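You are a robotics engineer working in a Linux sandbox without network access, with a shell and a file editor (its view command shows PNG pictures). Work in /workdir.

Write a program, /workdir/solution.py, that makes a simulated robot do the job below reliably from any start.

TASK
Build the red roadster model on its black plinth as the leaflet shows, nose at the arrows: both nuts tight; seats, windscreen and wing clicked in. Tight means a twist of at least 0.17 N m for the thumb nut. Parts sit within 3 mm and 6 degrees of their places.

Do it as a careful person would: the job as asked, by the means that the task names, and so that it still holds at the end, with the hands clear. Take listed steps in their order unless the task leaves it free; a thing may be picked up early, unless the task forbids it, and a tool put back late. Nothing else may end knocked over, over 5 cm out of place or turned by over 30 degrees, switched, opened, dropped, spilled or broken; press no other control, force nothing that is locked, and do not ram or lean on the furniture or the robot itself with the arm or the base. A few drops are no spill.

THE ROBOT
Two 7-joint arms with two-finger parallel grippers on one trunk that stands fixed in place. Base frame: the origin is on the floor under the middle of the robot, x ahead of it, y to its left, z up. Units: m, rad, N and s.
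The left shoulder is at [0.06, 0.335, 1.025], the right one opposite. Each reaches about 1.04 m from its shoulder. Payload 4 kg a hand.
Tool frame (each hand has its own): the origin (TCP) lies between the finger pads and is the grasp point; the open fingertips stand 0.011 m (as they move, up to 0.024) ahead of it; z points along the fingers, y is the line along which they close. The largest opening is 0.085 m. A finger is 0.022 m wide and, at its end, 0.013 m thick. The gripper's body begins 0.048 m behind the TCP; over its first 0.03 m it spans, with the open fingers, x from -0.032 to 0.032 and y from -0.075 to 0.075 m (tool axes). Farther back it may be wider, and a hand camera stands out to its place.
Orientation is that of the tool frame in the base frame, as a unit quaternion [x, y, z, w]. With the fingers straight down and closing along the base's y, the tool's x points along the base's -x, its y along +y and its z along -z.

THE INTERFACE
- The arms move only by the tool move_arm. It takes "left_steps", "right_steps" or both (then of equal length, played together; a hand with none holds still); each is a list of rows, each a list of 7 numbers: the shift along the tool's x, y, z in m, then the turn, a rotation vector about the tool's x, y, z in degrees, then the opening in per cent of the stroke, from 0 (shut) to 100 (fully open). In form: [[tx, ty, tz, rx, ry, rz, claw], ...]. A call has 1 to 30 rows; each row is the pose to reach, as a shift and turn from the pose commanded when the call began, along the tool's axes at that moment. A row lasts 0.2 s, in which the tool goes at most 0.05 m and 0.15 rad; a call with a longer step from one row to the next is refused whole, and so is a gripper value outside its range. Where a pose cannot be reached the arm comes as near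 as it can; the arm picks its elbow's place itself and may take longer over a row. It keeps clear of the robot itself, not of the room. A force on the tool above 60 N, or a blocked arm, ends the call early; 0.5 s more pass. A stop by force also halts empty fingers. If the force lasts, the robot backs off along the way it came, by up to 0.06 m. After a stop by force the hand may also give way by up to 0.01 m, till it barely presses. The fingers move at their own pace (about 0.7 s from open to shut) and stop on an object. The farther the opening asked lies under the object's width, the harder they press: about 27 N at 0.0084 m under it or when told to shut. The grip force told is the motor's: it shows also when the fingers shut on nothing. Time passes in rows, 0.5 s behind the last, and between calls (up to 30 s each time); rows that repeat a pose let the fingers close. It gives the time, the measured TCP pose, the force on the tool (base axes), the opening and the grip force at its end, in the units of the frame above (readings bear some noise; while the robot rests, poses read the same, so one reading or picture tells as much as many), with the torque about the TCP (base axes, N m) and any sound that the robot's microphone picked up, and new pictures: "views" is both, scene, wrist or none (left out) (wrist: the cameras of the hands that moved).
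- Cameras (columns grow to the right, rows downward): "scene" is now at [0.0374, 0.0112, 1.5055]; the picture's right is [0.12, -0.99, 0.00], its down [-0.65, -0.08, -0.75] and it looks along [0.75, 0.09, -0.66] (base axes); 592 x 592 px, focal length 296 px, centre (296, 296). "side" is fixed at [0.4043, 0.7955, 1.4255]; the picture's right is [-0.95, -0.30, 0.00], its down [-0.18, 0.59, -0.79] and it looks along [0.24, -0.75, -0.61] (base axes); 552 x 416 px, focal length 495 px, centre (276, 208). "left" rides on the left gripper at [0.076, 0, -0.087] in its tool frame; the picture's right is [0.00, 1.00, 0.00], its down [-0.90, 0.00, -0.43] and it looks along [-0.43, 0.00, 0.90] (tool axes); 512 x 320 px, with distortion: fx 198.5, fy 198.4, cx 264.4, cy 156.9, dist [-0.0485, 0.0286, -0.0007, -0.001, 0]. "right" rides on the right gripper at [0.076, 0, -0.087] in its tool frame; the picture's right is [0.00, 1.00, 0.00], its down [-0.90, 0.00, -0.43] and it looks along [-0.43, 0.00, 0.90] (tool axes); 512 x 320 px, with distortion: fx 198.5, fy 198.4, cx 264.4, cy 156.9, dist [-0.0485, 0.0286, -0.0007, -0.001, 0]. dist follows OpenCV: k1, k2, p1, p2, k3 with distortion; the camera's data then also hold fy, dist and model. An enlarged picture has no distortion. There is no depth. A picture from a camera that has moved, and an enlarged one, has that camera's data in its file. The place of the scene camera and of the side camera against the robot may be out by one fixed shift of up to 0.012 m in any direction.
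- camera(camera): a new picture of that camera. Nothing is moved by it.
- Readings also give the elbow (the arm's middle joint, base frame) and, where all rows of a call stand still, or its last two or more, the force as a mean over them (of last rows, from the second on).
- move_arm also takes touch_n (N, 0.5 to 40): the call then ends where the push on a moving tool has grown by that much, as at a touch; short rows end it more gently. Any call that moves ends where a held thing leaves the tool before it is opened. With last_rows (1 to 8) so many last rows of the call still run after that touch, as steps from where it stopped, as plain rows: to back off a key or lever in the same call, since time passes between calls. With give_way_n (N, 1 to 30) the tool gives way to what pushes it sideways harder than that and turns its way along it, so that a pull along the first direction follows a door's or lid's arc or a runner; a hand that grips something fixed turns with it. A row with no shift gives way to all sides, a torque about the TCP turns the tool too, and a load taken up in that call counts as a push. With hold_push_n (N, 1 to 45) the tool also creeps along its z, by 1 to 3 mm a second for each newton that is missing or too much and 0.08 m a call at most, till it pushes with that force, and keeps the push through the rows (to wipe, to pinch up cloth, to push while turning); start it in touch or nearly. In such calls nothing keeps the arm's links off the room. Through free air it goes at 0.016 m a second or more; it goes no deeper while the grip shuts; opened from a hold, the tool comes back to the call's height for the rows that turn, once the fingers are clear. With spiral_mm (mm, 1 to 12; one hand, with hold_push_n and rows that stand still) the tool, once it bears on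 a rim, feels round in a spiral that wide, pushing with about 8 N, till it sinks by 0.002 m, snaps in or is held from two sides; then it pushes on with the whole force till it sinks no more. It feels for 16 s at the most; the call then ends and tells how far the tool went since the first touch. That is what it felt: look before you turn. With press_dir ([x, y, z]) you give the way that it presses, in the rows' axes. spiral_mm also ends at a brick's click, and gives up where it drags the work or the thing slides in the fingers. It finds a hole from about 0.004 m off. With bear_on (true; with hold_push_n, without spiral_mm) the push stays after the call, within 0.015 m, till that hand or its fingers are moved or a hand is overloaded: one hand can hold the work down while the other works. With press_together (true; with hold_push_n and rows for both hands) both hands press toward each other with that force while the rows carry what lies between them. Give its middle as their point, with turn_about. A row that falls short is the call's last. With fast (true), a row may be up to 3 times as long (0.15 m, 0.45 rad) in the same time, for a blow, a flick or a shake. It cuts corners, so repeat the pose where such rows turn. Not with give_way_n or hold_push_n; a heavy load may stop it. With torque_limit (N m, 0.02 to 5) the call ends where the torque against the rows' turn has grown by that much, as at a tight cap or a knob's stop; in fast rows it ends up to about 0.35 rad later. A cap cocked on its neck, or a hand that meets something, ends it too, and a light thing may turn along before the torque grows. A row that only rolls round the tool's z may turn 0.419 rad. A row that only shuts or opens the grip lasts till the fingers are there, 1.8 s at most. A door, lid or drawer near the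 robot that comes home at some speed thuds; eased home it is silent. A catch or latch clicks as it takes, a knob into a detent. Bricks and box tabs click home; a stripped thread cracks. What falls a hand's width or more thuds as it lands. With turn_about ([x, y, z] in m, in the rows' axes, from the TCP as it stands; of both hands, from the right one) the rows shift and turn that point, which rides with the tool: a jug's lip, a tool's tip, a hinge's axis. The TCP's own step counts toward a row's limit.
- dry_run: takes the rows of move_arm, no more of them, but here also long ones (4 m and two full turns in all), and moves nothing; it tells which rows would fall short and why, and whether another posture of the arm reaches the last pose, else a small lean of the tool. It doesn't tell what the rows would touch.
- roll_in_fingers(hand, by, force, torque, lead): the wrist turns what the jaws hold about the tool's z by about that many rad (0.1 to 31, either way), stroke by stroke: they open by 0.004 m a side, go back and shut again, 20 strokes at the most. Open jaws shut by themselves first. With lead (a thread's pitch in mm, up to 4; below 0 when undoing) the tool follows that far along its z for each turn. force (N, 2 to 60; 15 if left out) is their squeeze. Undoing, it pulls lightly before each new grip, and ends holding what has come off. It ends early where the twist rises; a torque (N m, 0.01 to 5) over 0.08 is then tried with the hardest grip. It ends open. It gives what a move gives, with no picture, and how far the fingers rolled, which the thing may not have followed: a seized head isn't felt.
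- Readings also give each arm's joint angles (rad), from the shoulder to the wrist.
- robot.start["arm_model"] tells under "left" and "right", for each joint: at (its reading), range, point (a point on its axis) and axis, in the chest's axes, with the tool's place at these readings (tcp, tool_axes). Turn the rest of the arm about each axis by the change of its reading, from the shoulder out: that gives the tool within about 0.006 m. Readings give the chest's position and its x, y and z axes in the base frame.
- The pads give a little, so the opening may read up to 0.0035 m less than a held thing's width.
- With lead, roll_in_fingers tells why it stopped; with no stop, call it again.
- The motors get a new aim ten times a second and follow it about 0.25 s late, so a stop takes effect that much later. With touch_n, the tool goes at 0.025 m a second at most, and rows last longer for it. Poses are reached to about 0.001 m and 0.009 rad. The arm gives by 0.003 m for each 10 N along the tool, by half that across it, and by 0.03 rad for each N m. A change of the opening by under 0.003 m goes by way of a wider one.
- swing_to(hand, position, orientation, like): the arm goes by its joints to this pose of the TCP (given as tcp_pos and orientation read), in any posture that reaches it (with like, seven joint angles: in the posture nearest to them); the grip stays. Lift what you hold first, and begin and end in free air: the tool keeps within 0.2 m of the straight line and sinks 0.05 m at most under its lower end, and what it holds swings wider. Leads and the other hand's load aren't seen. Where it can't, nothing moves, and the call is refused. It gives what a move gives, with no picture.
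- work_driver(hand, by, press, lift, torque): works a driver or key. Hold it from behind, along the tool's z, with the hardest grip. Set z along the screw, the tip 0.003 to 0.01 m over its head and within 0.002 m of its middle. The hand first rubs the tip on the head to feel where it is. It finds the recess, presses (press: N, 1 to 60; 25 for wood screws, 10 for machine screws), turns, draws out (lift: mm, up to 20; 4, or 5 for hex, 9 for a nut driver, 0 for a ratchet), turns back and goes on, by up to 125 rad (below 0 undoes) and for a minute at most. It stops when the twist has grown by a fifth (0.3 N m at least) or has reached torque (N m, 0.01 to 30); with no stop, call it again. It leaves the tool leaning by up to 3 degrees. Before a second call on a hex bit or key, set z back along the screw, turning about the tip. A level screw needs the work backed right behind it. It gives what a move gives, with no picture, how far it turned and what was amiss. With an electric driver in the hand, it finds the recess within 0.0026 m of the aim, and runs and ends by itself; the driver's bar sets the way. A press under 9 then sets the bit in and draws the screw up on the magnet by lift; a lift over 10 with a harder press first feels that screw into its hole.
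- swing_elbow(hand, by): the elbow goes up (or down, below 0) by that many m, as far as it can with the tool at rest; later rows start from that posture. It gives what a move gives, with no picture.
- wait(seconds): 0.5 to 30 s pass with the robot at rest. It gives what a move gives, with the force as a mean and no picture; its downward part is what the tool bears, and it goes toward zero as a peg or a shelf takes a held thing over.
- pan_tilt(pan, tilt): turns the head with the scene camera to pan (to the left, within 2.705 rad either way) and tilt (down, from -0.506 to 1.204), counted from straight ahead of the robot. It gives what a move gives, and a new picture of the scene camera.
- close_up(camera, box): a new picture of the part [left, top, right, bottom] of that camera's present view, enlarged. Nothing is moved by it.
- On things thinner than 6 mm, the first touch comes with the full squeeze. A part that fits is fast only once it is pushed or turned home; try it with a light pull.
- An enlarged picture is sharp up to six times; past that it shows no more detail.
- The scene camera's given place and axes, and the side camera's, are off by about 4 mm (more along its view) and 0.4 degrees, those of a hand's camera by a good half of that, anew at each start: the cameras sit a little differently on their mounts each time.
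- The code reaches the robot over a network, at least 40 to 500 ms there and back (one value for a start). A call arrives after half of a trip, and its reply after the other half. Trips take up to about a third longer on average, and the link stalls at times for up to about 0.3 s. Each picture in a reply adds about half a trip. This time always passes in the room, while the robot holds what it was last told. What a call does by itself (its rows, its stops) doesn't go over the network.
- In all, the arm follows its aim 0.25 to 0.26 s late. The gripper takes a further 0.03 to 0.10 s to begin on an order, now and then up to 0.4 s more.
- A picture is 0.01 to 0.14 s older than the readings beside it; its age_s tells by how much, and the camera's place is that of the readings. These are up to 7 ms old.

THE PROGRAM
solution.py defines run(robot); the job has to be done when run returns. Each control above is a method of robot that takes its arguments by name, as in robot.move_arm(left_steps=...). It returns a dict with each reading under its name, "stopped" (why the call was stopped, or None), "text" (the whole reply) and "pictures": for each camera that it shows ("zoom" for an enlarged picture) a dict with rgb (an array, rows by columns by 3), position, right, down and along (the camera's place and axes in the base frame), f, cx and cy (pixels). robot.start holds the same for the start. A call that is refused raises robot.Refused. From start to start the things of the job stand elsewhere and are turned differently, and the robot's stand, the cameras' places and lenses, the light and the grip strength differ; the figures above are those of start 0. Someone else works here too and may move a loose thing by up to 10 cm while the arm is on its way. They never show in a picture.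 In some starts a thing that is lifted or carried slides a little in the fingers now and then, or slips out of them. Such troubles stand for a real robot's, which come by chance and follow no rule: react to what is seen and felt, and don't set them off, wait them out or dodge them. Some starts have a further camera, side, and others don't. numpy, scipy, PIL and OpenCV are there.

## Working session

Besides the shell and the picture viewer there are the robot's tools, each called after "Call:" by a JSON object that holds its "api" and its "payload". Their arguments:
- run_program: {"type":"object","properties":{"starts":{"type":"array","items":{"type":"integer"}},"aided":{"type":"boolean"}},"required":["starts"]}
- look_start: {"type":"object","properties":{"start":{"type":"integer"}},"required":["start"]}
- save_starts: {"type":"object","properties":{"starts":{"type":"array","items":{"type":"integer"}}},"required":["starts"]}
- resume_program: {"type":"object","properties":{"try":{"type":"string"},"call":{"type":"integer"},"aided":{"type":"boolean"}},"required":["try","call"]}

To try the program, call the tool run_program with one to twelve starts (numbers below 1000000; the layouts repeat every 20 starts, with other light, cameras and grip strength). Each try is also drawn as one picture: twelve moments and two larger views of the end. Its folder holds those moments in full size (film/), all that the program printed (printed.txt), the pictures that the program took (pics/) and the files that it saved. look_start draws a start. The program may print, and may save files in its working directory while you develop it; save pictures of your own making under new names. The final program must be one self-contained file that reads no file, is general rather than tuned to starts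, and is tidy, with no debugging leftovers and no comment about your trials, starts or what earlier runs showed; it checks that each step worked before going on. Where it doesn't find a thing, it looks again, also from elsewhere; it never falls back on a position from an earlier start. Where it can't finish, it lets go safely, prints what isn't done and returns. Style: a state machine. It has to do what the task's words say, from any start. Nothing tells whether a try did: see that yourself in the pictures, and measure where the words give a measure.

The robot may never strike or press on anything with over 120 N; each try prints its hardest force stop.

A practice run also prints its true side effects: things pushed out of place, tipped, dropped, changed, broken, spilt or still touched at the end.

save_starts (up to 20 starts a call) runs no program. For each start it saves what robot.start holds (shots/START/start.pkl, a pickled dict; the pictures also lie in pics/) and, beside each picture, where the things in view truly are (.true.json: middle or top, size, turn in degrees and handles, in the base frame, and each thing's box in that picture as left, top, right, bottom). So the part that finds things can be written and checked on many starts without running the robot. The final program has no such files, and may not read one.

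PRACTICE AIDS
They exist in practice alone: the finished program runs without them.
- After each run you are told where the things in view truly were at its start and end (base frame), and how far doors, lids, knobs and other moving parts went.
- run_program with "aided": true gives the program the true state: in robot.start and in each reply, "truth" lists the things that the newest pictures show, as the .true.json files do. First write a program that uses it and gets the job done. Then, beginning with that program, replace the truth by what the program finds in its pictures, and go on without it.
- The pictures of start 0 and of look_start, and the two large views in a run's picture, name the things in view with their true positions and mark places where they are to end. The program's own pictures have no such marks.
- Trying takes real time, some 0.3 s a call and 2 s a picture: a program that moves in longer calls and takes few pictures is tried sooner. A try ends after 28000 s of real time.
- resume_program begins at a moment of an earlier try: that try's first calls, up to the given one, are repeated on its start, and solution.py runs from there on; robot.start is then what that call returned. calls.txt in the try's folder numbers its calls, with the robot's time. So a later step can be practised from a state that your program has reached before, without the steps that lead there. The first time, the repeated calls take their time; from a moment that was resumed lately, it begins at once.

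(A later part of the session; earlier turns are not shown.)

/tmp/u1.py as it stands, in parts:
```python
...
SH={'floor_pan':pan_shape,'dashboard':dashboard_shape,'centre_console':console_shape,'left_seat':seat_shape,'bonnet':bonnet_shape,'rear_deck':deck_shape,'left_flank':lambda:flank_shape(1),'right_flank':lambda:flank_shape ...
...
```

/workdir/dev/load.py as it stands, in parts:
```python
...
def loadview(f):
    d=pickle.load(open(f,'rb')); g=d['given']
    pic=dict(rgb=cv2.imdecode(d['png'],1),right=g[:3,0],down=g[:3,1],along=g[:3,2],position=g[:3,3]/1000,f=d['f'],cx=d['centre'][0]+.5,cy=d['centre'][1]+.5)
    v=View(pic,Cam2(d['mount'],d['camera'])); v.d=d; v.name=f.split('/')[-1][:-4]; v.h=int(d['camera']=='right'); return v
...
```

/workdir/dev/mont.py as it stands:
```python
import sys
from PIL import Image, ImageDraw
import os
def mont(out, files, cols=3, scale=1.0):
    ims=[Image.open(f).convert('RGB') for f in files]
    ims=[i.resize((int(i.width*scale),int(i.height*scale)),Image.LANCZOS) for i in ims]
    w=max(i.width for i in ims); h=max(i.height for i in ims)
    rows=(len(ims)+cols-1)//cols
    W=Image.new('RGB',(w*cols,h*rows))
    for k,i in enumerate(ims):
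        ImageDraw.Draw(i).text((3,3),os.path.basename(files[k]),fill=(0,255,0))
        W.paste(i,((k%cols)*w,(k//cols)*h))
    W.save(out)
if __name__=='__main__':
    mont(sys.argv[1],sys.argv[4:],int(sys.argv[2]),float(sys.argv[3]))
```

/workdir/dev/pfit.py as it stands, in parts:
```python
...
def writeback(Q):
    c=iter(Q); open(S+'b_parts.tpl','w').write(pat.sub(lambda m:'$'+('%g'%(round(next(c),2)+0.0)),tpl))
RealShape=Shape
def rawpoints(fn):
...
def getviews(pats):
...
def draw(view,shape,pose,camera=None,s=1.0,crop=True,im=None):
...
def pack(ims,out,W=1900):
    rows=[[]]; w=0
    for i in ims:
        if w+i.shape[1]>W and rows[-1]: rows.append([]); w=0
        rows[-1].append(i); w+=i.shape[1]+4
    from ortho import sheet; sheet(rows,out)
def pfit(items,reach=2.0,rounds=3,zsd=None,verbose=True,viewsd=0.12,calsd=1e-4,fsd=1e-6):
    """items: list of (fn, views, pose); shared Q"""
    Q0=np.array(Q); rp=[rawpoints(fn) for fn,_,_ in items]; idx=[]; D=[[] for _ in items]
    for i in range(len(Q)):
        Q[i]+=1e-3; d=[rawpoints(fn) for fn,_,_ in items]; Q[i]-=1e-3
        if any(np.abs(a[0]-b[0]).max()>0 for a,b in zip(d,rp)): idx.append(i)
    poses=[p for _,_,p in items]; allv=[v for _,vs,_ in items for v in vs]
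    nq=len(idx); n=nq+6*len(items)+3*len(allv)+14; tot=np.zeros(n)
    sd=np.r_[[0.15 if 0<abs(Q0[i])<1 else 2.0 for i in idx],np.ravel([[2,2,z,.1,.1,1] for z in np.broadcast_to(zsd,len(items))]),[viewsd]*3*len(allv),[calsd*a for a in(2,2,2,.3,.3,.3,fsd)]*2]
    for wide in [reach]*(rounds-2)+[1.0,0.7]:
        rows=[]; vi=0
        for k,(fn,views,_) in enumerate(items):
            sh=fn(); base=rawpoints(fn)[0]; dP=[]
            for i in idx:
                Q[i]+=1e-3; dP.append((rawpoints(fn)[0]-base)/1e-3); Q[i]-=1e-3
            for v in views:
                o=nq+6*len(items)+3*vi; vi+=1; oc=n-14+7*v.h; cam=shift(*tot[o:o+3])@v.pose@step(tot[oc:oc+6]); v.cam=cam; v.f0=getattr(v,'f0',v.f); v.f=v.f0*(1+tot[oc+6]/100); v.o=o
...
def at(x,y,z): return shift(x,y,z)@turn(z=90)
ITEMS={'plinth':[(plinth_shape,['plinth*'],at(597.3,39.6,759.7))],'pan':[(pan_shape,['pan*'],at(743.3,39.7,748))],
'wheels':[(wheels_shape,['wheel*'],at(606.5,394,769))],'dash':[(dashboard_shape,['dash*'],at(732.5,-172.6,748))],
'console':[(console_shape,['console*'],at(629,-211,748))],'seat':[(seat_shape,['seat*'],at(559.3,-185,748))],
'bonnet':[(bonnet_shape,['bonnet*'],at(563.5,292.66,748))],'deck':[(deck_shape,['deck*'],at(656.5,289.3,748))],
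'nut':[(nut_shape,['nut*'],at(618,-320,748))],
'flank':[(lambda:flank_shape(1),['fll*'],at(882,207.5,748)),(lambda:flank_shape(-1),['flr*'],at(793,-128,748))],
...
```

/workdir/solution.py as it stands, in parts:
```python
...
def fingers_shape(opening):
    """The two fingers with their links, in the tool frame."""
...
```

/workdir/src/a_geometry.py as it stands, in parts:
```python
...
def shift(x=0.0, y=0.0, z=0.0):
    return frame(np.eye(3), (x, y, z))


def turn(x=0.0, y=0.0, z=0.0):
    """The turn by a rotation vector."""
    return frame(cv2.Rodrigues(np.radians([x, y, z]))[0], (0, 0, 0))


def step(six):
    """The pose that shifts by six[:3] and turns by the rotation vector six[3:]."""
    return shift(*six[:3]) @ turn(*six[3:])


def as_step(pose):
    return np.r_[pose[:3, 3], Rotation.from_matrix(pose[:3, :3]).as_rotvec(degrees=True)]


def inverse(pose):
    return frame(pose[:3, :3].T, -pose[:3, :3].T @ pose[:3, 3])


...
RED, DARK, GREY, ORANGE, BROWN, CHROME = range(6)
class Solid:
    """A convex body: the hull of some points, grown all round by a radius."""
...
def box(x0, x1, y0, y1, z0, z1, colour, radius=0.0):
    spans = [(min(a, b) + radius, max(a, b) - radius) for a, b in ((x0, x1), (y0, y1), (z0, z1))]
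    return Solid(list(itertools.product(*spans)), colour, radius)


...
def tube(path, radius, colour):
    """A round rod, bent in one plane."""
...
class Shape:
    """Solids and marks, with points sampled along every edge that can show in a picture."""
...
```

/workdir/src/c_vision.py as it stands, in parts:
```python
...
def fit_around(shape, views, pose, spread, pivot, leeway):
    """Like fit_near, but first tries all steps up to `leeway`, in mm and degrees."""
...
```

View /tmp/m.png

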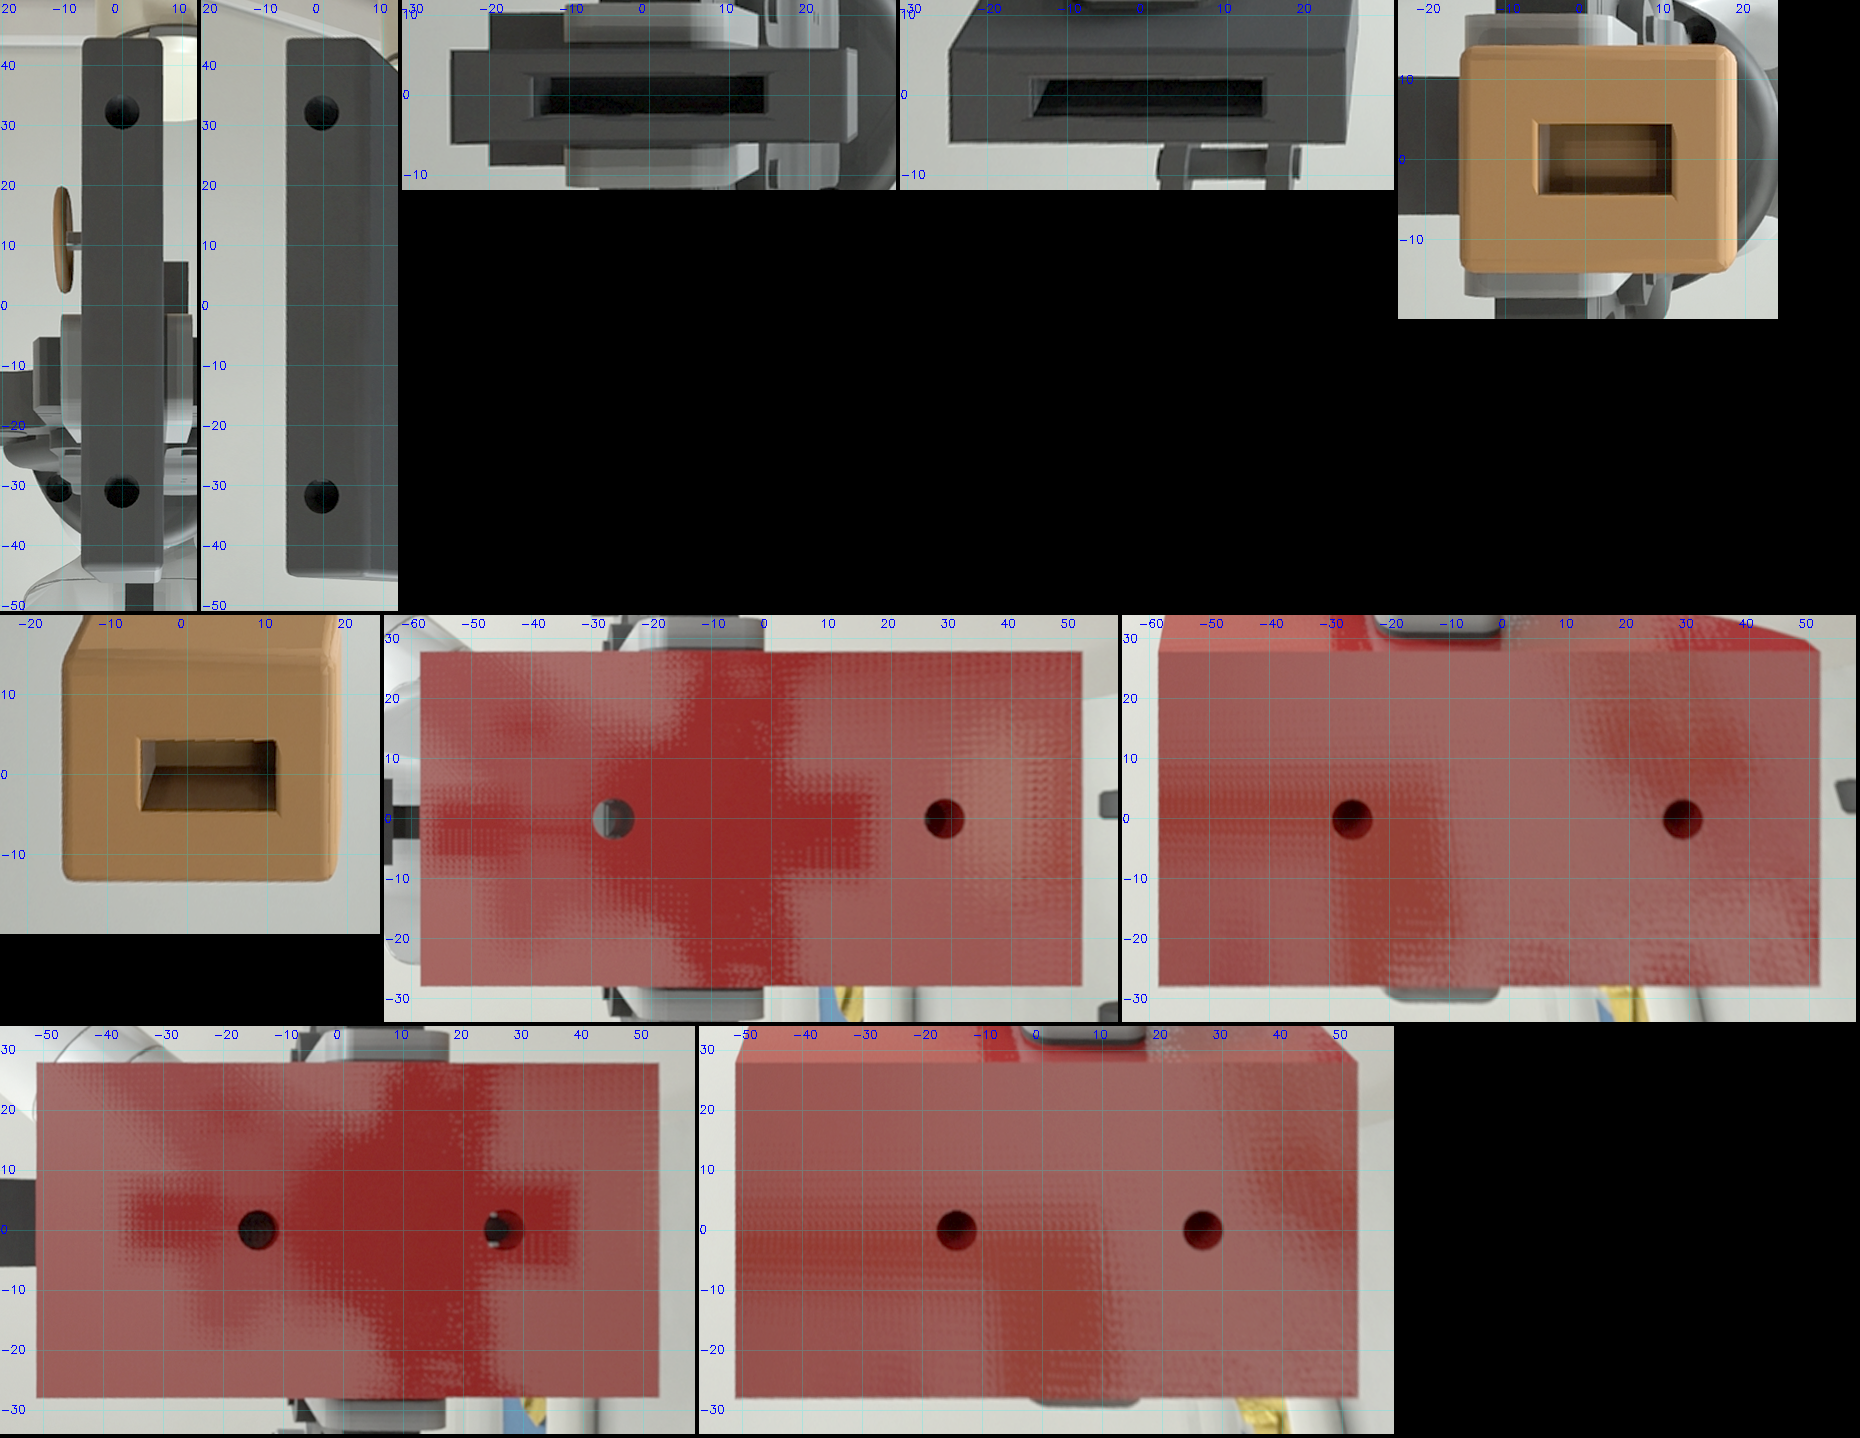

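```bash
cd /workdir && python3 /tmp/u1.py left_flank right_flank floor_pan && python3 dev/mont.py /tmp/m2.png 3 1.0 runs/006_start0/u_{windscreen,wing,roll_hoop}_?.jpg
```

```text
left_flank 0 0.72 450 [ 3.39 -0.39  1.44 -1.89 -0.81  0.8 ] (623, 515, 3)
left_flank 1 0.75 502 [ 3.2   0.28  0.77 -1.29 -0.91  0.62] (622, 515, 3)
left_flank 2 0.74 406 [ 3.26 -0.35  1.25 -1.01 -0.37  0.71] (607, 1001, 3)
right_flank 0 0.80 418 [ 1.05  1.45  3.95  2.61 -0.87  0.01] (623, 519, 3)
right_flank 1 0.86 534 [ 0.89  0.54  4.29  2.01 -1.51  0.07] (622, 514, 3)
right_flank 2 0.74 321 [ 1.48  1.32  3.16  2.01 -1.08 -0.14] (561, 1000, 3)
floor_pan 0 0.94 200 [ 3.02 -0.64 -1.84 -0.1  -2.58  0.63] (321, 1096, 3)
floor_pan 1 0.89 347 [ 3.18 -0.48 -2.6   0.12 -2.86  0.53] (544, 1003, 3)
floor_pan 2 0.98 236 [ 2.85 -0.47 -2.12  0.08 -2.53  0.39] (322, 1451, 3)
```

View /tmp/m.png

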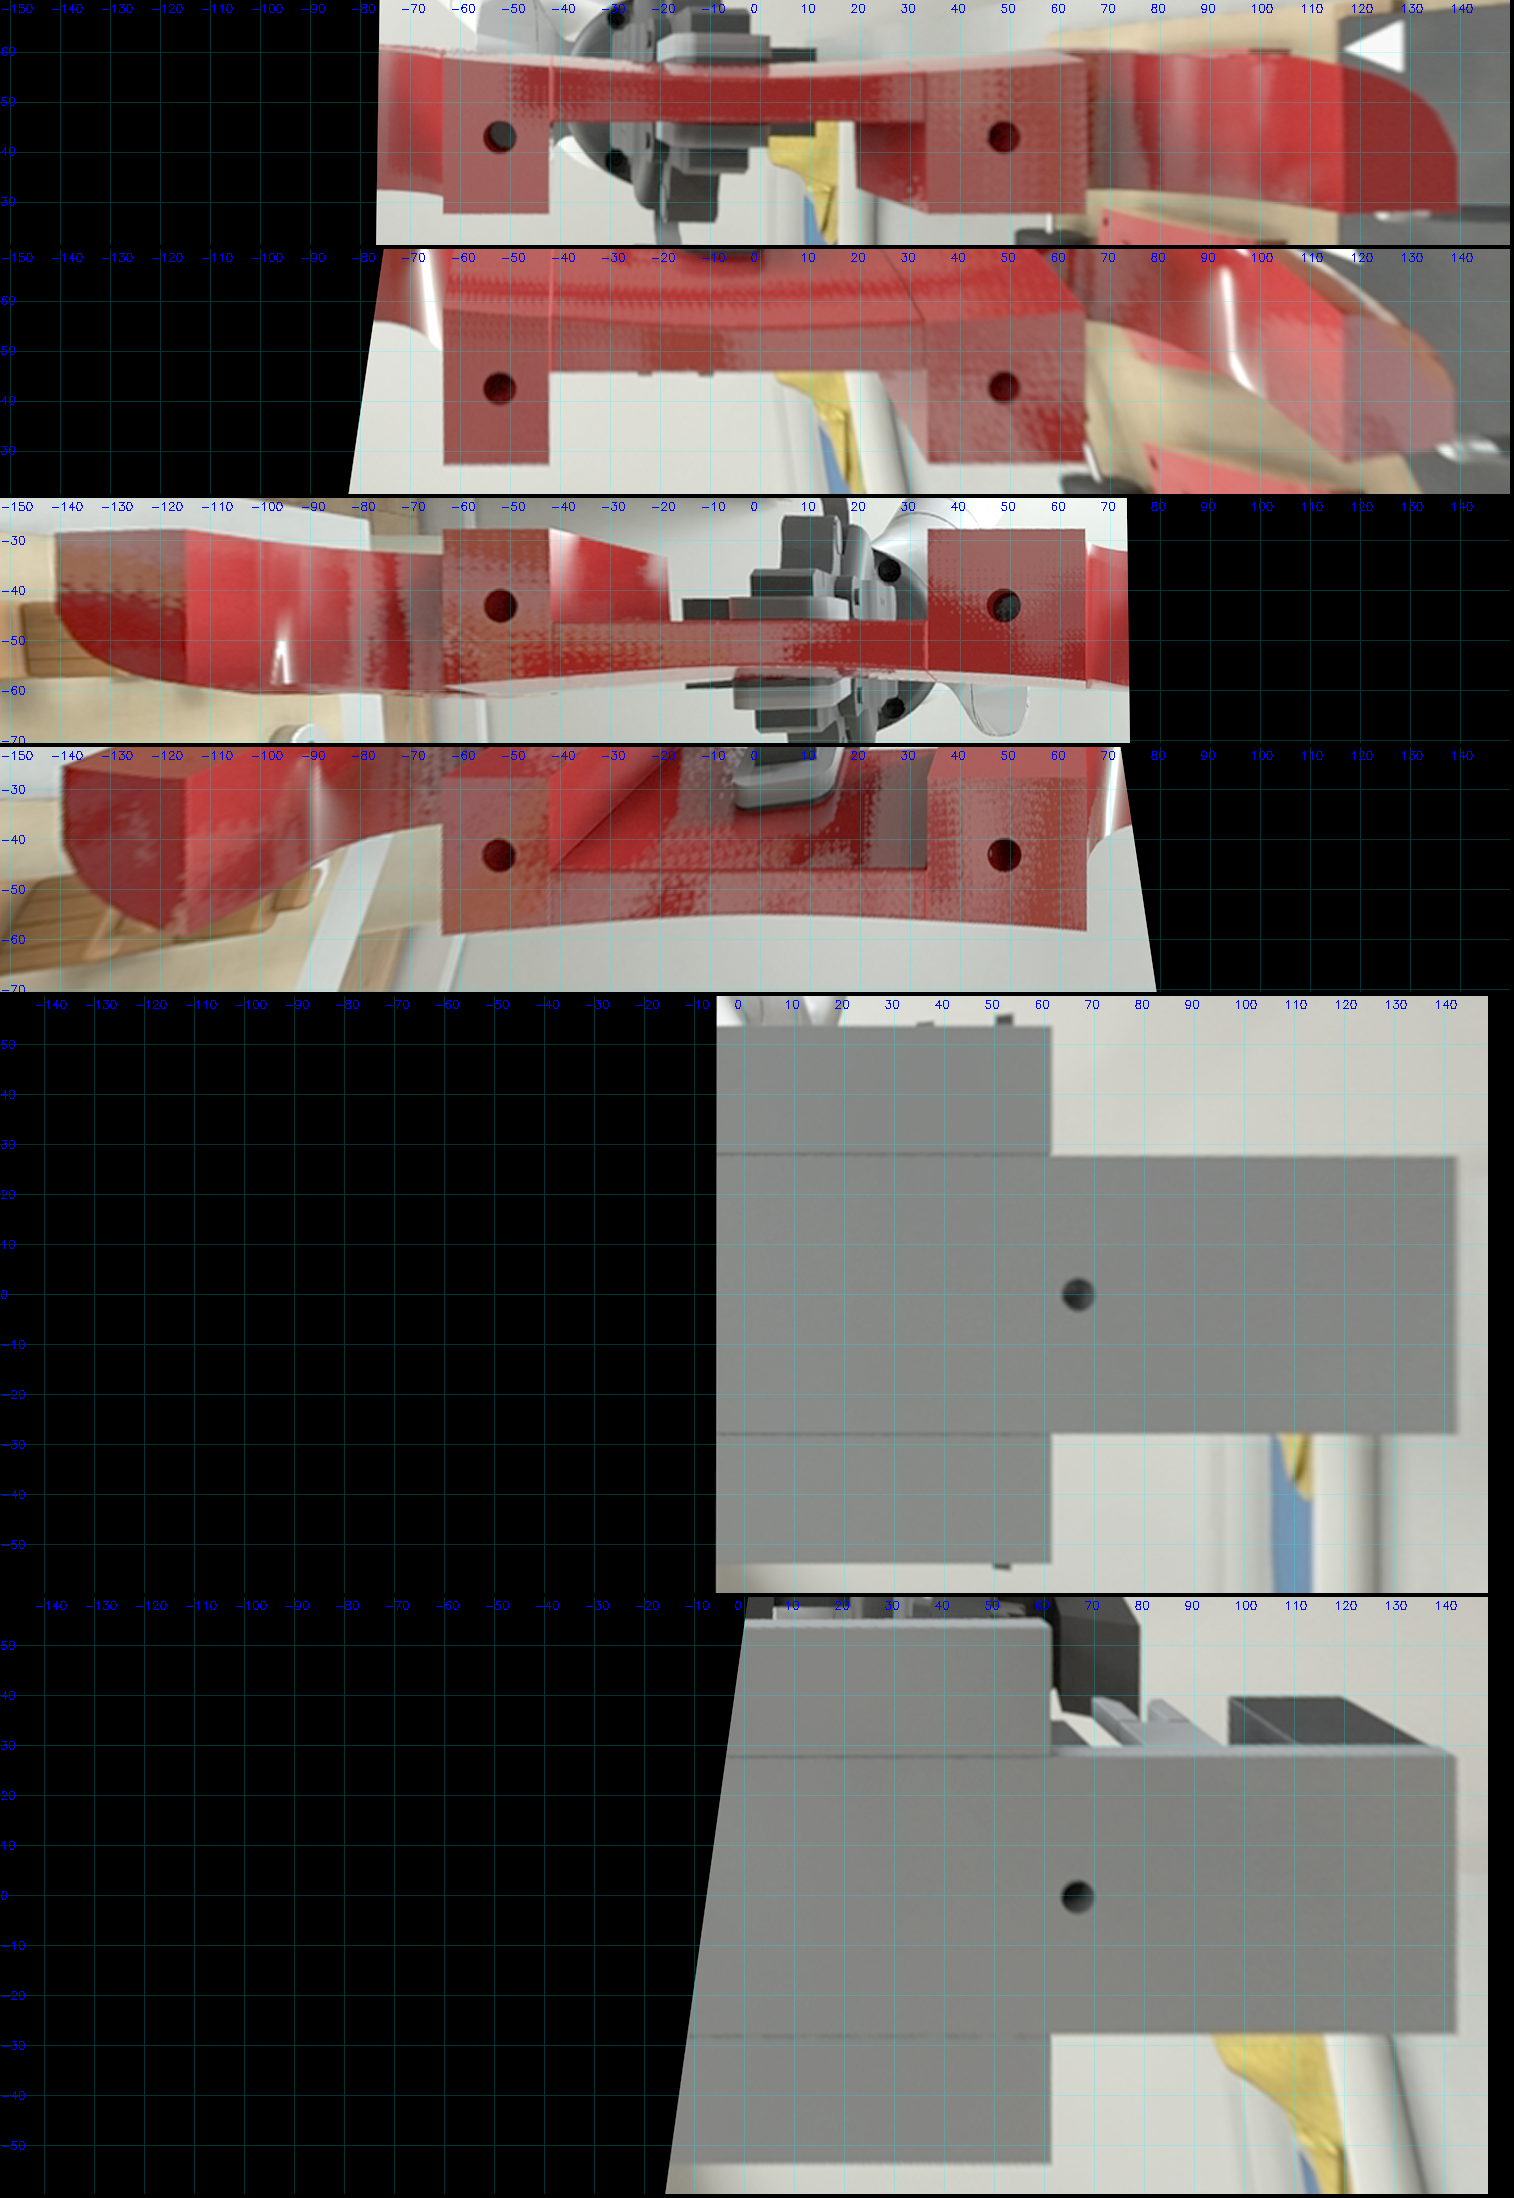

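View /tmp/m2.png

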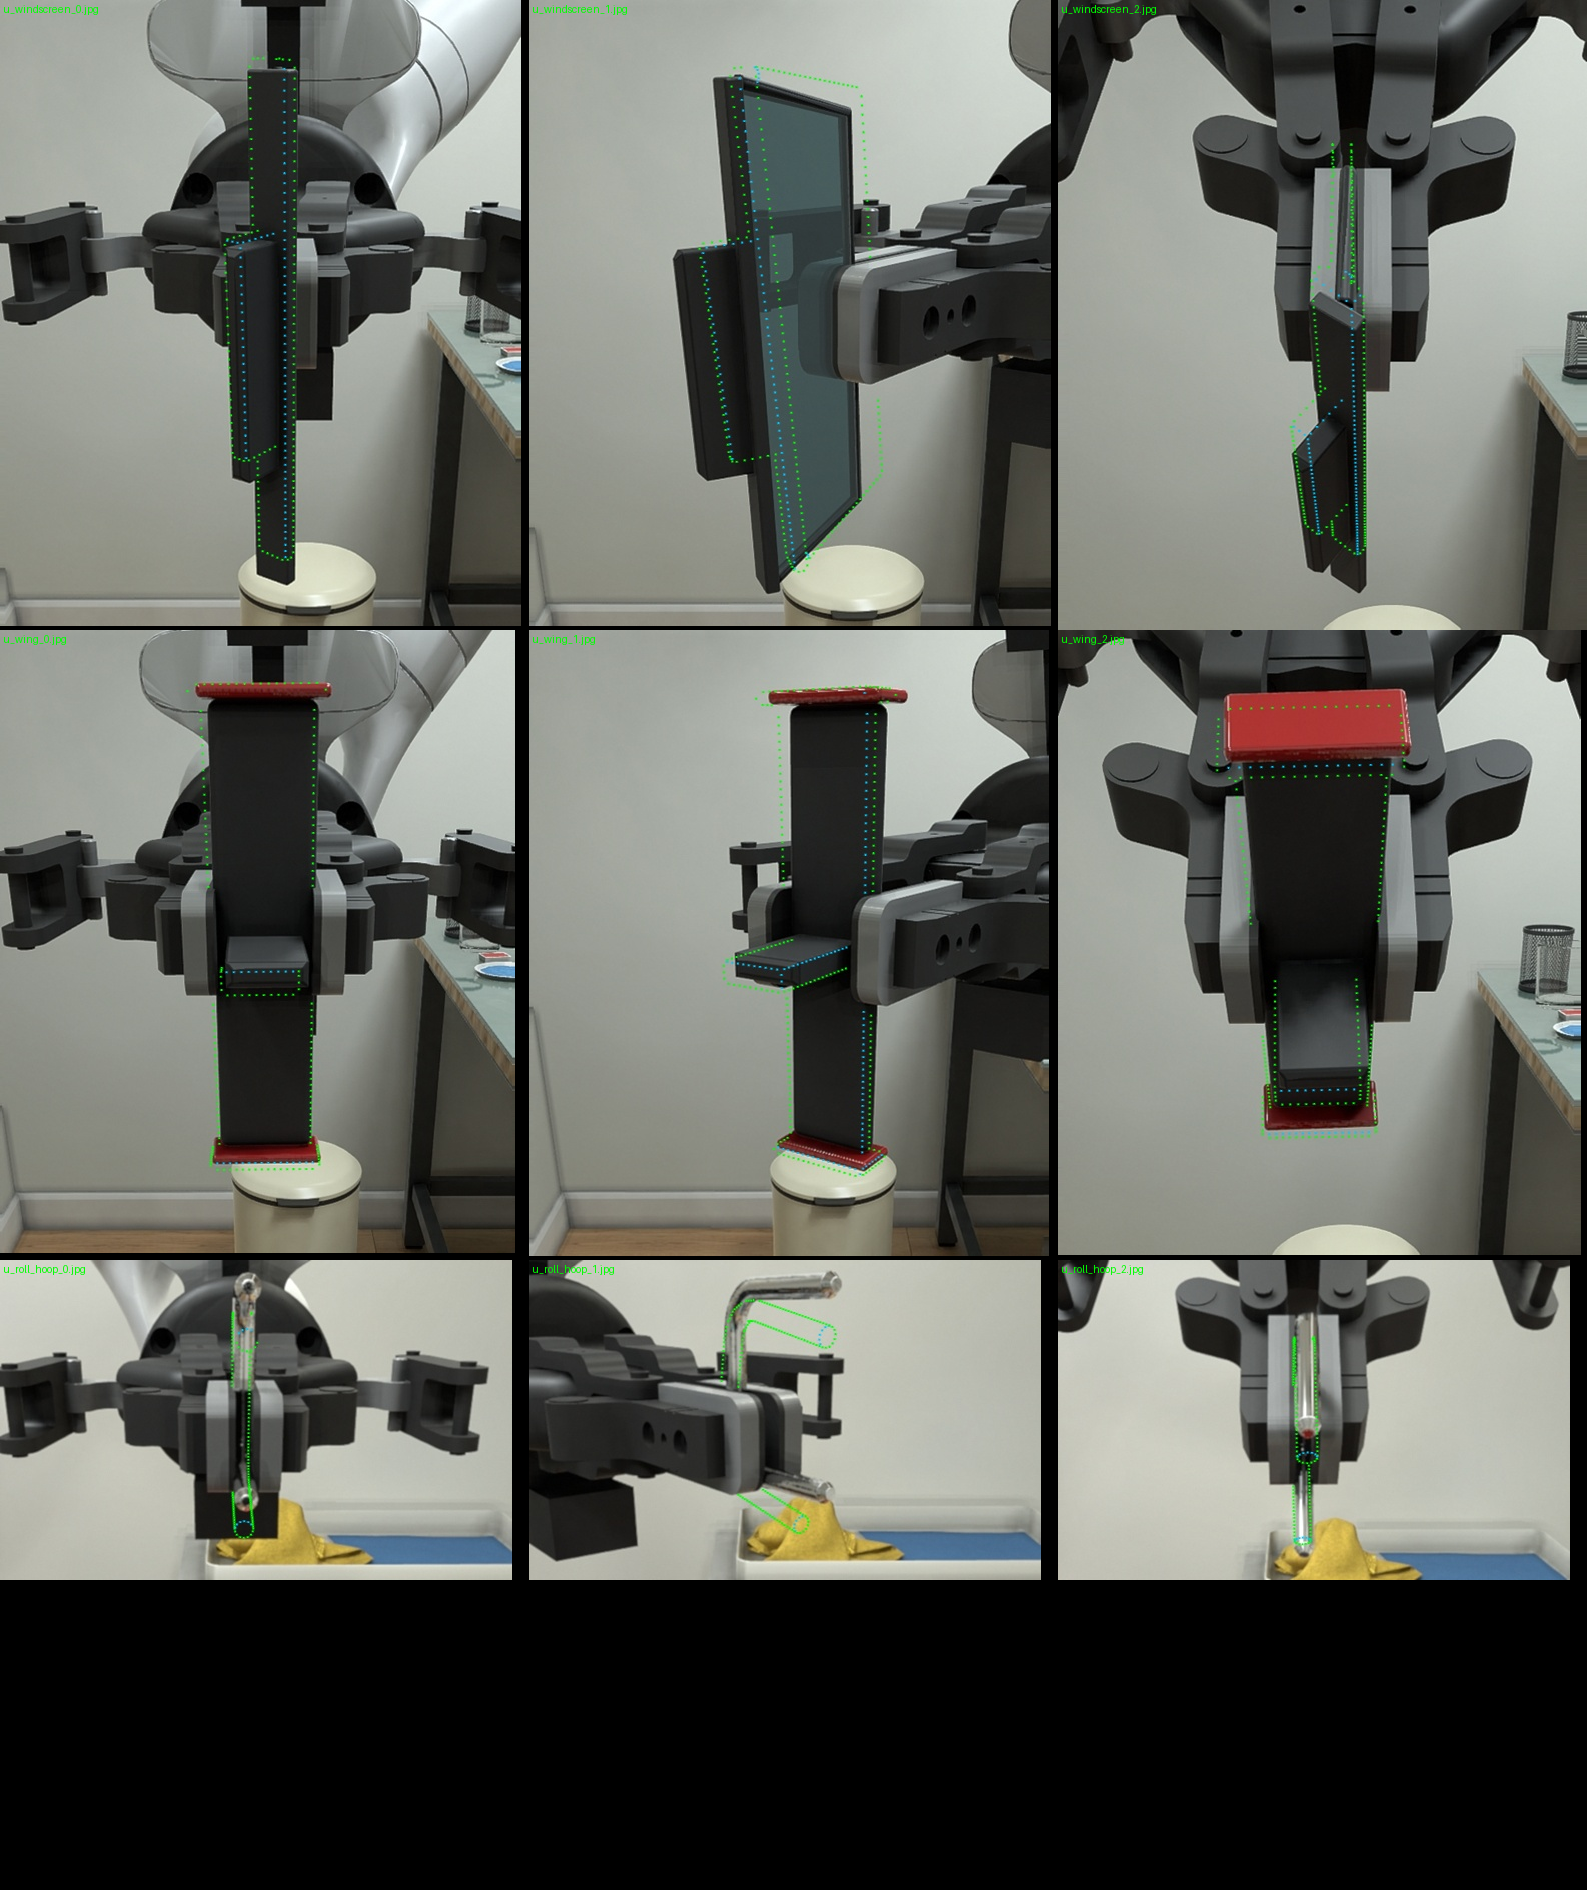

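```bash
cd /workdir && python3 - <<'E'
import re
p='src/b_parts.tpl'; t=open(p).read()
a=t.index('def windscreen_shape'); b=t.index('def hoop_stand_shape')
t=t[:a]+'''def tab(half, width, z0, z1):
    """A flat peg, bevelled at its lower end."""
    return Solid(np.vstack([box(-half, half, -width, width, z0 + 1, z1, DARK).points,
                            box(1 - half, half - 1, 1 - width, width - 1, z0, z1, DARK).points]), DARK)


def windscreen_shape():
    """The origin is under the sill, above the middle of the tab."""
    back, front, width = $-3.6, $3.6, $44.95
    (x0, y0, z0), (x1, y1, z1) = ($-0.58, $43.74, $2.92), ($-18.5, $37.64, $25.1)
    corners = np.array([(x0, y0, z0), (x1, y1, z1), (x1, -y1, z1), (x0, -y0, z0)])
    glass = Solid(np.vstack([corners - (0.5, 0, 0), corners + (0.5, 0, 0)]), DARK)
    return Shape([box(back, front, -width, width, 0, $2.7, DARK, 0.3), glass,
                  *tube(corners, $1.4, DARK), tab($2, $20, $-9, 0)])


def wing_shape():
    """The origin is on the top of the blade."""
    chord, span, plate, outer = $10.86, $48.29, $12.76, $50.21
    solids = [box(-chord, chord, -span, span, $-4.03, 0, DARK, 1.7), tab($8, $2.5, $-29, -3)]
    solids += [box(-plate, plate, side * (outer - 2.2), side * outer, $-8.21, $3.67, RED, 0.9)
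               for side in (1, -1)]
    return Shape(solids)


def hoop_shape():
    """The origin is in the middle of the top bar."""
    half, bend = $20.1, $8
    quarter = [(half - bend * (1 - np.sin(a)), -bend * (1 - np.cos(a)))
               for a in np.linspace(0, np.pi / 2, 5)] + [(half, $-34.5)]
    path = [(0, -y, z) for y, z in quarter[::-1]] + [(0, y, z) for y, z in quarter]
    return Shape(tube(path, $2.3, CHROME), spacing=1.0)


'''+t[b:]
t=t.replace("[(0, radius), (top, radius)], GREY, 32)]","[(0, radius), (top, radius)], GREY, 32)]")
open(p,'w').write(t)
E
cat > /tmp/u2.py <<'E'
import sys; sys.path.insert(0,'/workdir/dev'); sys.path.insert(0,'/tmp')
from u1 import *
import pfit as P
def toolviews(n):
    vs=[]
    for k in range(3):
        v=loadview(f'/workdir/runs/006_start0/u_{n}_{k}.pkl'); d=v.d; b=inverse(d['tool'])
        v.given=b@v.given; v.screens=[(fingers_shape(round(d['opening'])),np.eye(4))]; vs.append(v)
    return vs,d['hold']
ims=[]
for n,key,init in (('windscreen','screen',step([0,0,6,0,0,0])),('wing','wing',step([-1,0,0,0,0,0])),('roll_hoop','hoop',shift(0,0,10)@turn(y=18)@shift(0,0,-10))):
    vs,hold=toolviews(n); sh=SH[n](); hold=init@hold; piv=shift(0,0,12)
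    f=fit_around(sh,[vs[0],vs[2],vs[1]],hold,(3,1,3,1,4,1),piv,(8,1,8,0,14,0)); print(n,f.score,as_step(f.pose@inverse(vs[0].d['hold'])))
    fn,pats,pose=ITEMS[key][0]
    if key=='screen': pose=pose@turn(y=-3)
    rest=getviews(pats)
    st={'screen':windscreen_stand_shape,'wing':wing_stand_shape,'hoop':hoop_stand_shape}[key]()
    for v in rest: v.screens=[(st,at(pose[0,3],pose[1,3],748))]
    pose=fit_around(sh,rest,pose,(2,2,2,2,3,2),pose,(2,2,3,0,4,0)).pose
    it=[(fn,vs,f.pose),(fn,rest,pose)]
    src=open('/workdir/dev/pfit.py').read()
    P.TILT=3
    poses=P.pfit(it,reach=1.6,rounds=5,zsd=2,viewsd=0.3)
    sh=fn(); ims+=[draw(v,sh,poses[0],v.cam,1.0 if n!='roll_hoop' else 1.6) for v in vs]+[draw(v,sh,poses[1],v.cam,1.0) for v in rest[::max(1,len(rest)//2)][:2]]
    print(as_step(inverse(at(0,0,0))@poses[1]), sh.size)
pack(ims,'/tmp/m.png')
if len(sys.argv)>1: writeback(Q)
E
sed -i 's/\[2,2,z,.1,.1,1\]/[2,2,z,TILT,TILT,1]/; s/^RealShape=Shape/RealShape=Shape; TILT=.1/' dev/pfit.py; python3 /tmp/u2.py
```

```text
windscreen 0.7265000907052114 [-3.77  0.01  6.46  0.21  3.28 -0.25]
score 0.84 -3.6>-4.42 3.6>3.64 44.95>44.59 -0.58>-0.29 43.74>43.80 2.92>3.09 -18.5>-17.34 37.64>37.84 25.1>25.84 2.7>2.77 1.4>1.10 2>1.93 20>19.85 -9>-9.95
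   pose [  -2.54    2.     47.7   105.91 -108.58   38.88] view shift rms 0.26
   pose [ 732.98 -238.88  758.31    1.67   -1.79   89.97] view shift rms 0.26
[-238.88 -732.98  758.31   -0.07   -2.2    -0.02] [21.97 89.69 36.89]
wing 0.8037084185380983 [ 0.32 -0.18 -2.31  1.32  0.5  -0.47]
score 0.92 10.86>10.84 48.29>48.29 12.76>12.73 50.21>50.13 -4.03>-4.01 8>7.84 2.5>2.48 -29>-29.09 -8.21>-8.24 3.67>3.70
   pose [  -1.51    0.28   12.47 -125.91  126.91    1.59] view shift rms 0.19
   pose [ 732.96 -315.64  777.92   -0.09   -0.06   89.97] view shift rms 0.19
[-315.64 -732.96  777.92   -0.1     0.02   -0.03] [24.93 99.72 32.53]
roll_hoop 0.7154673260878626 [ 0.93 -1.09  4.46 -1.29 11.61  0.06]
score 0.75 20.1>20.05 8>8.35 -34.5>-34.53 2.3>2.12
   pose [  11.12   -0.55   10.2   127.78 -125.7    -0.24] view shift rms 0.14
   pose [746.41 289.7  784.8   -0.13   1.93  90.14] view shift rms 0.14
[ 289.7  -746.41  784.8     1.15    1.31    0.15] [ 4.25 44.24 36.6 ]
```

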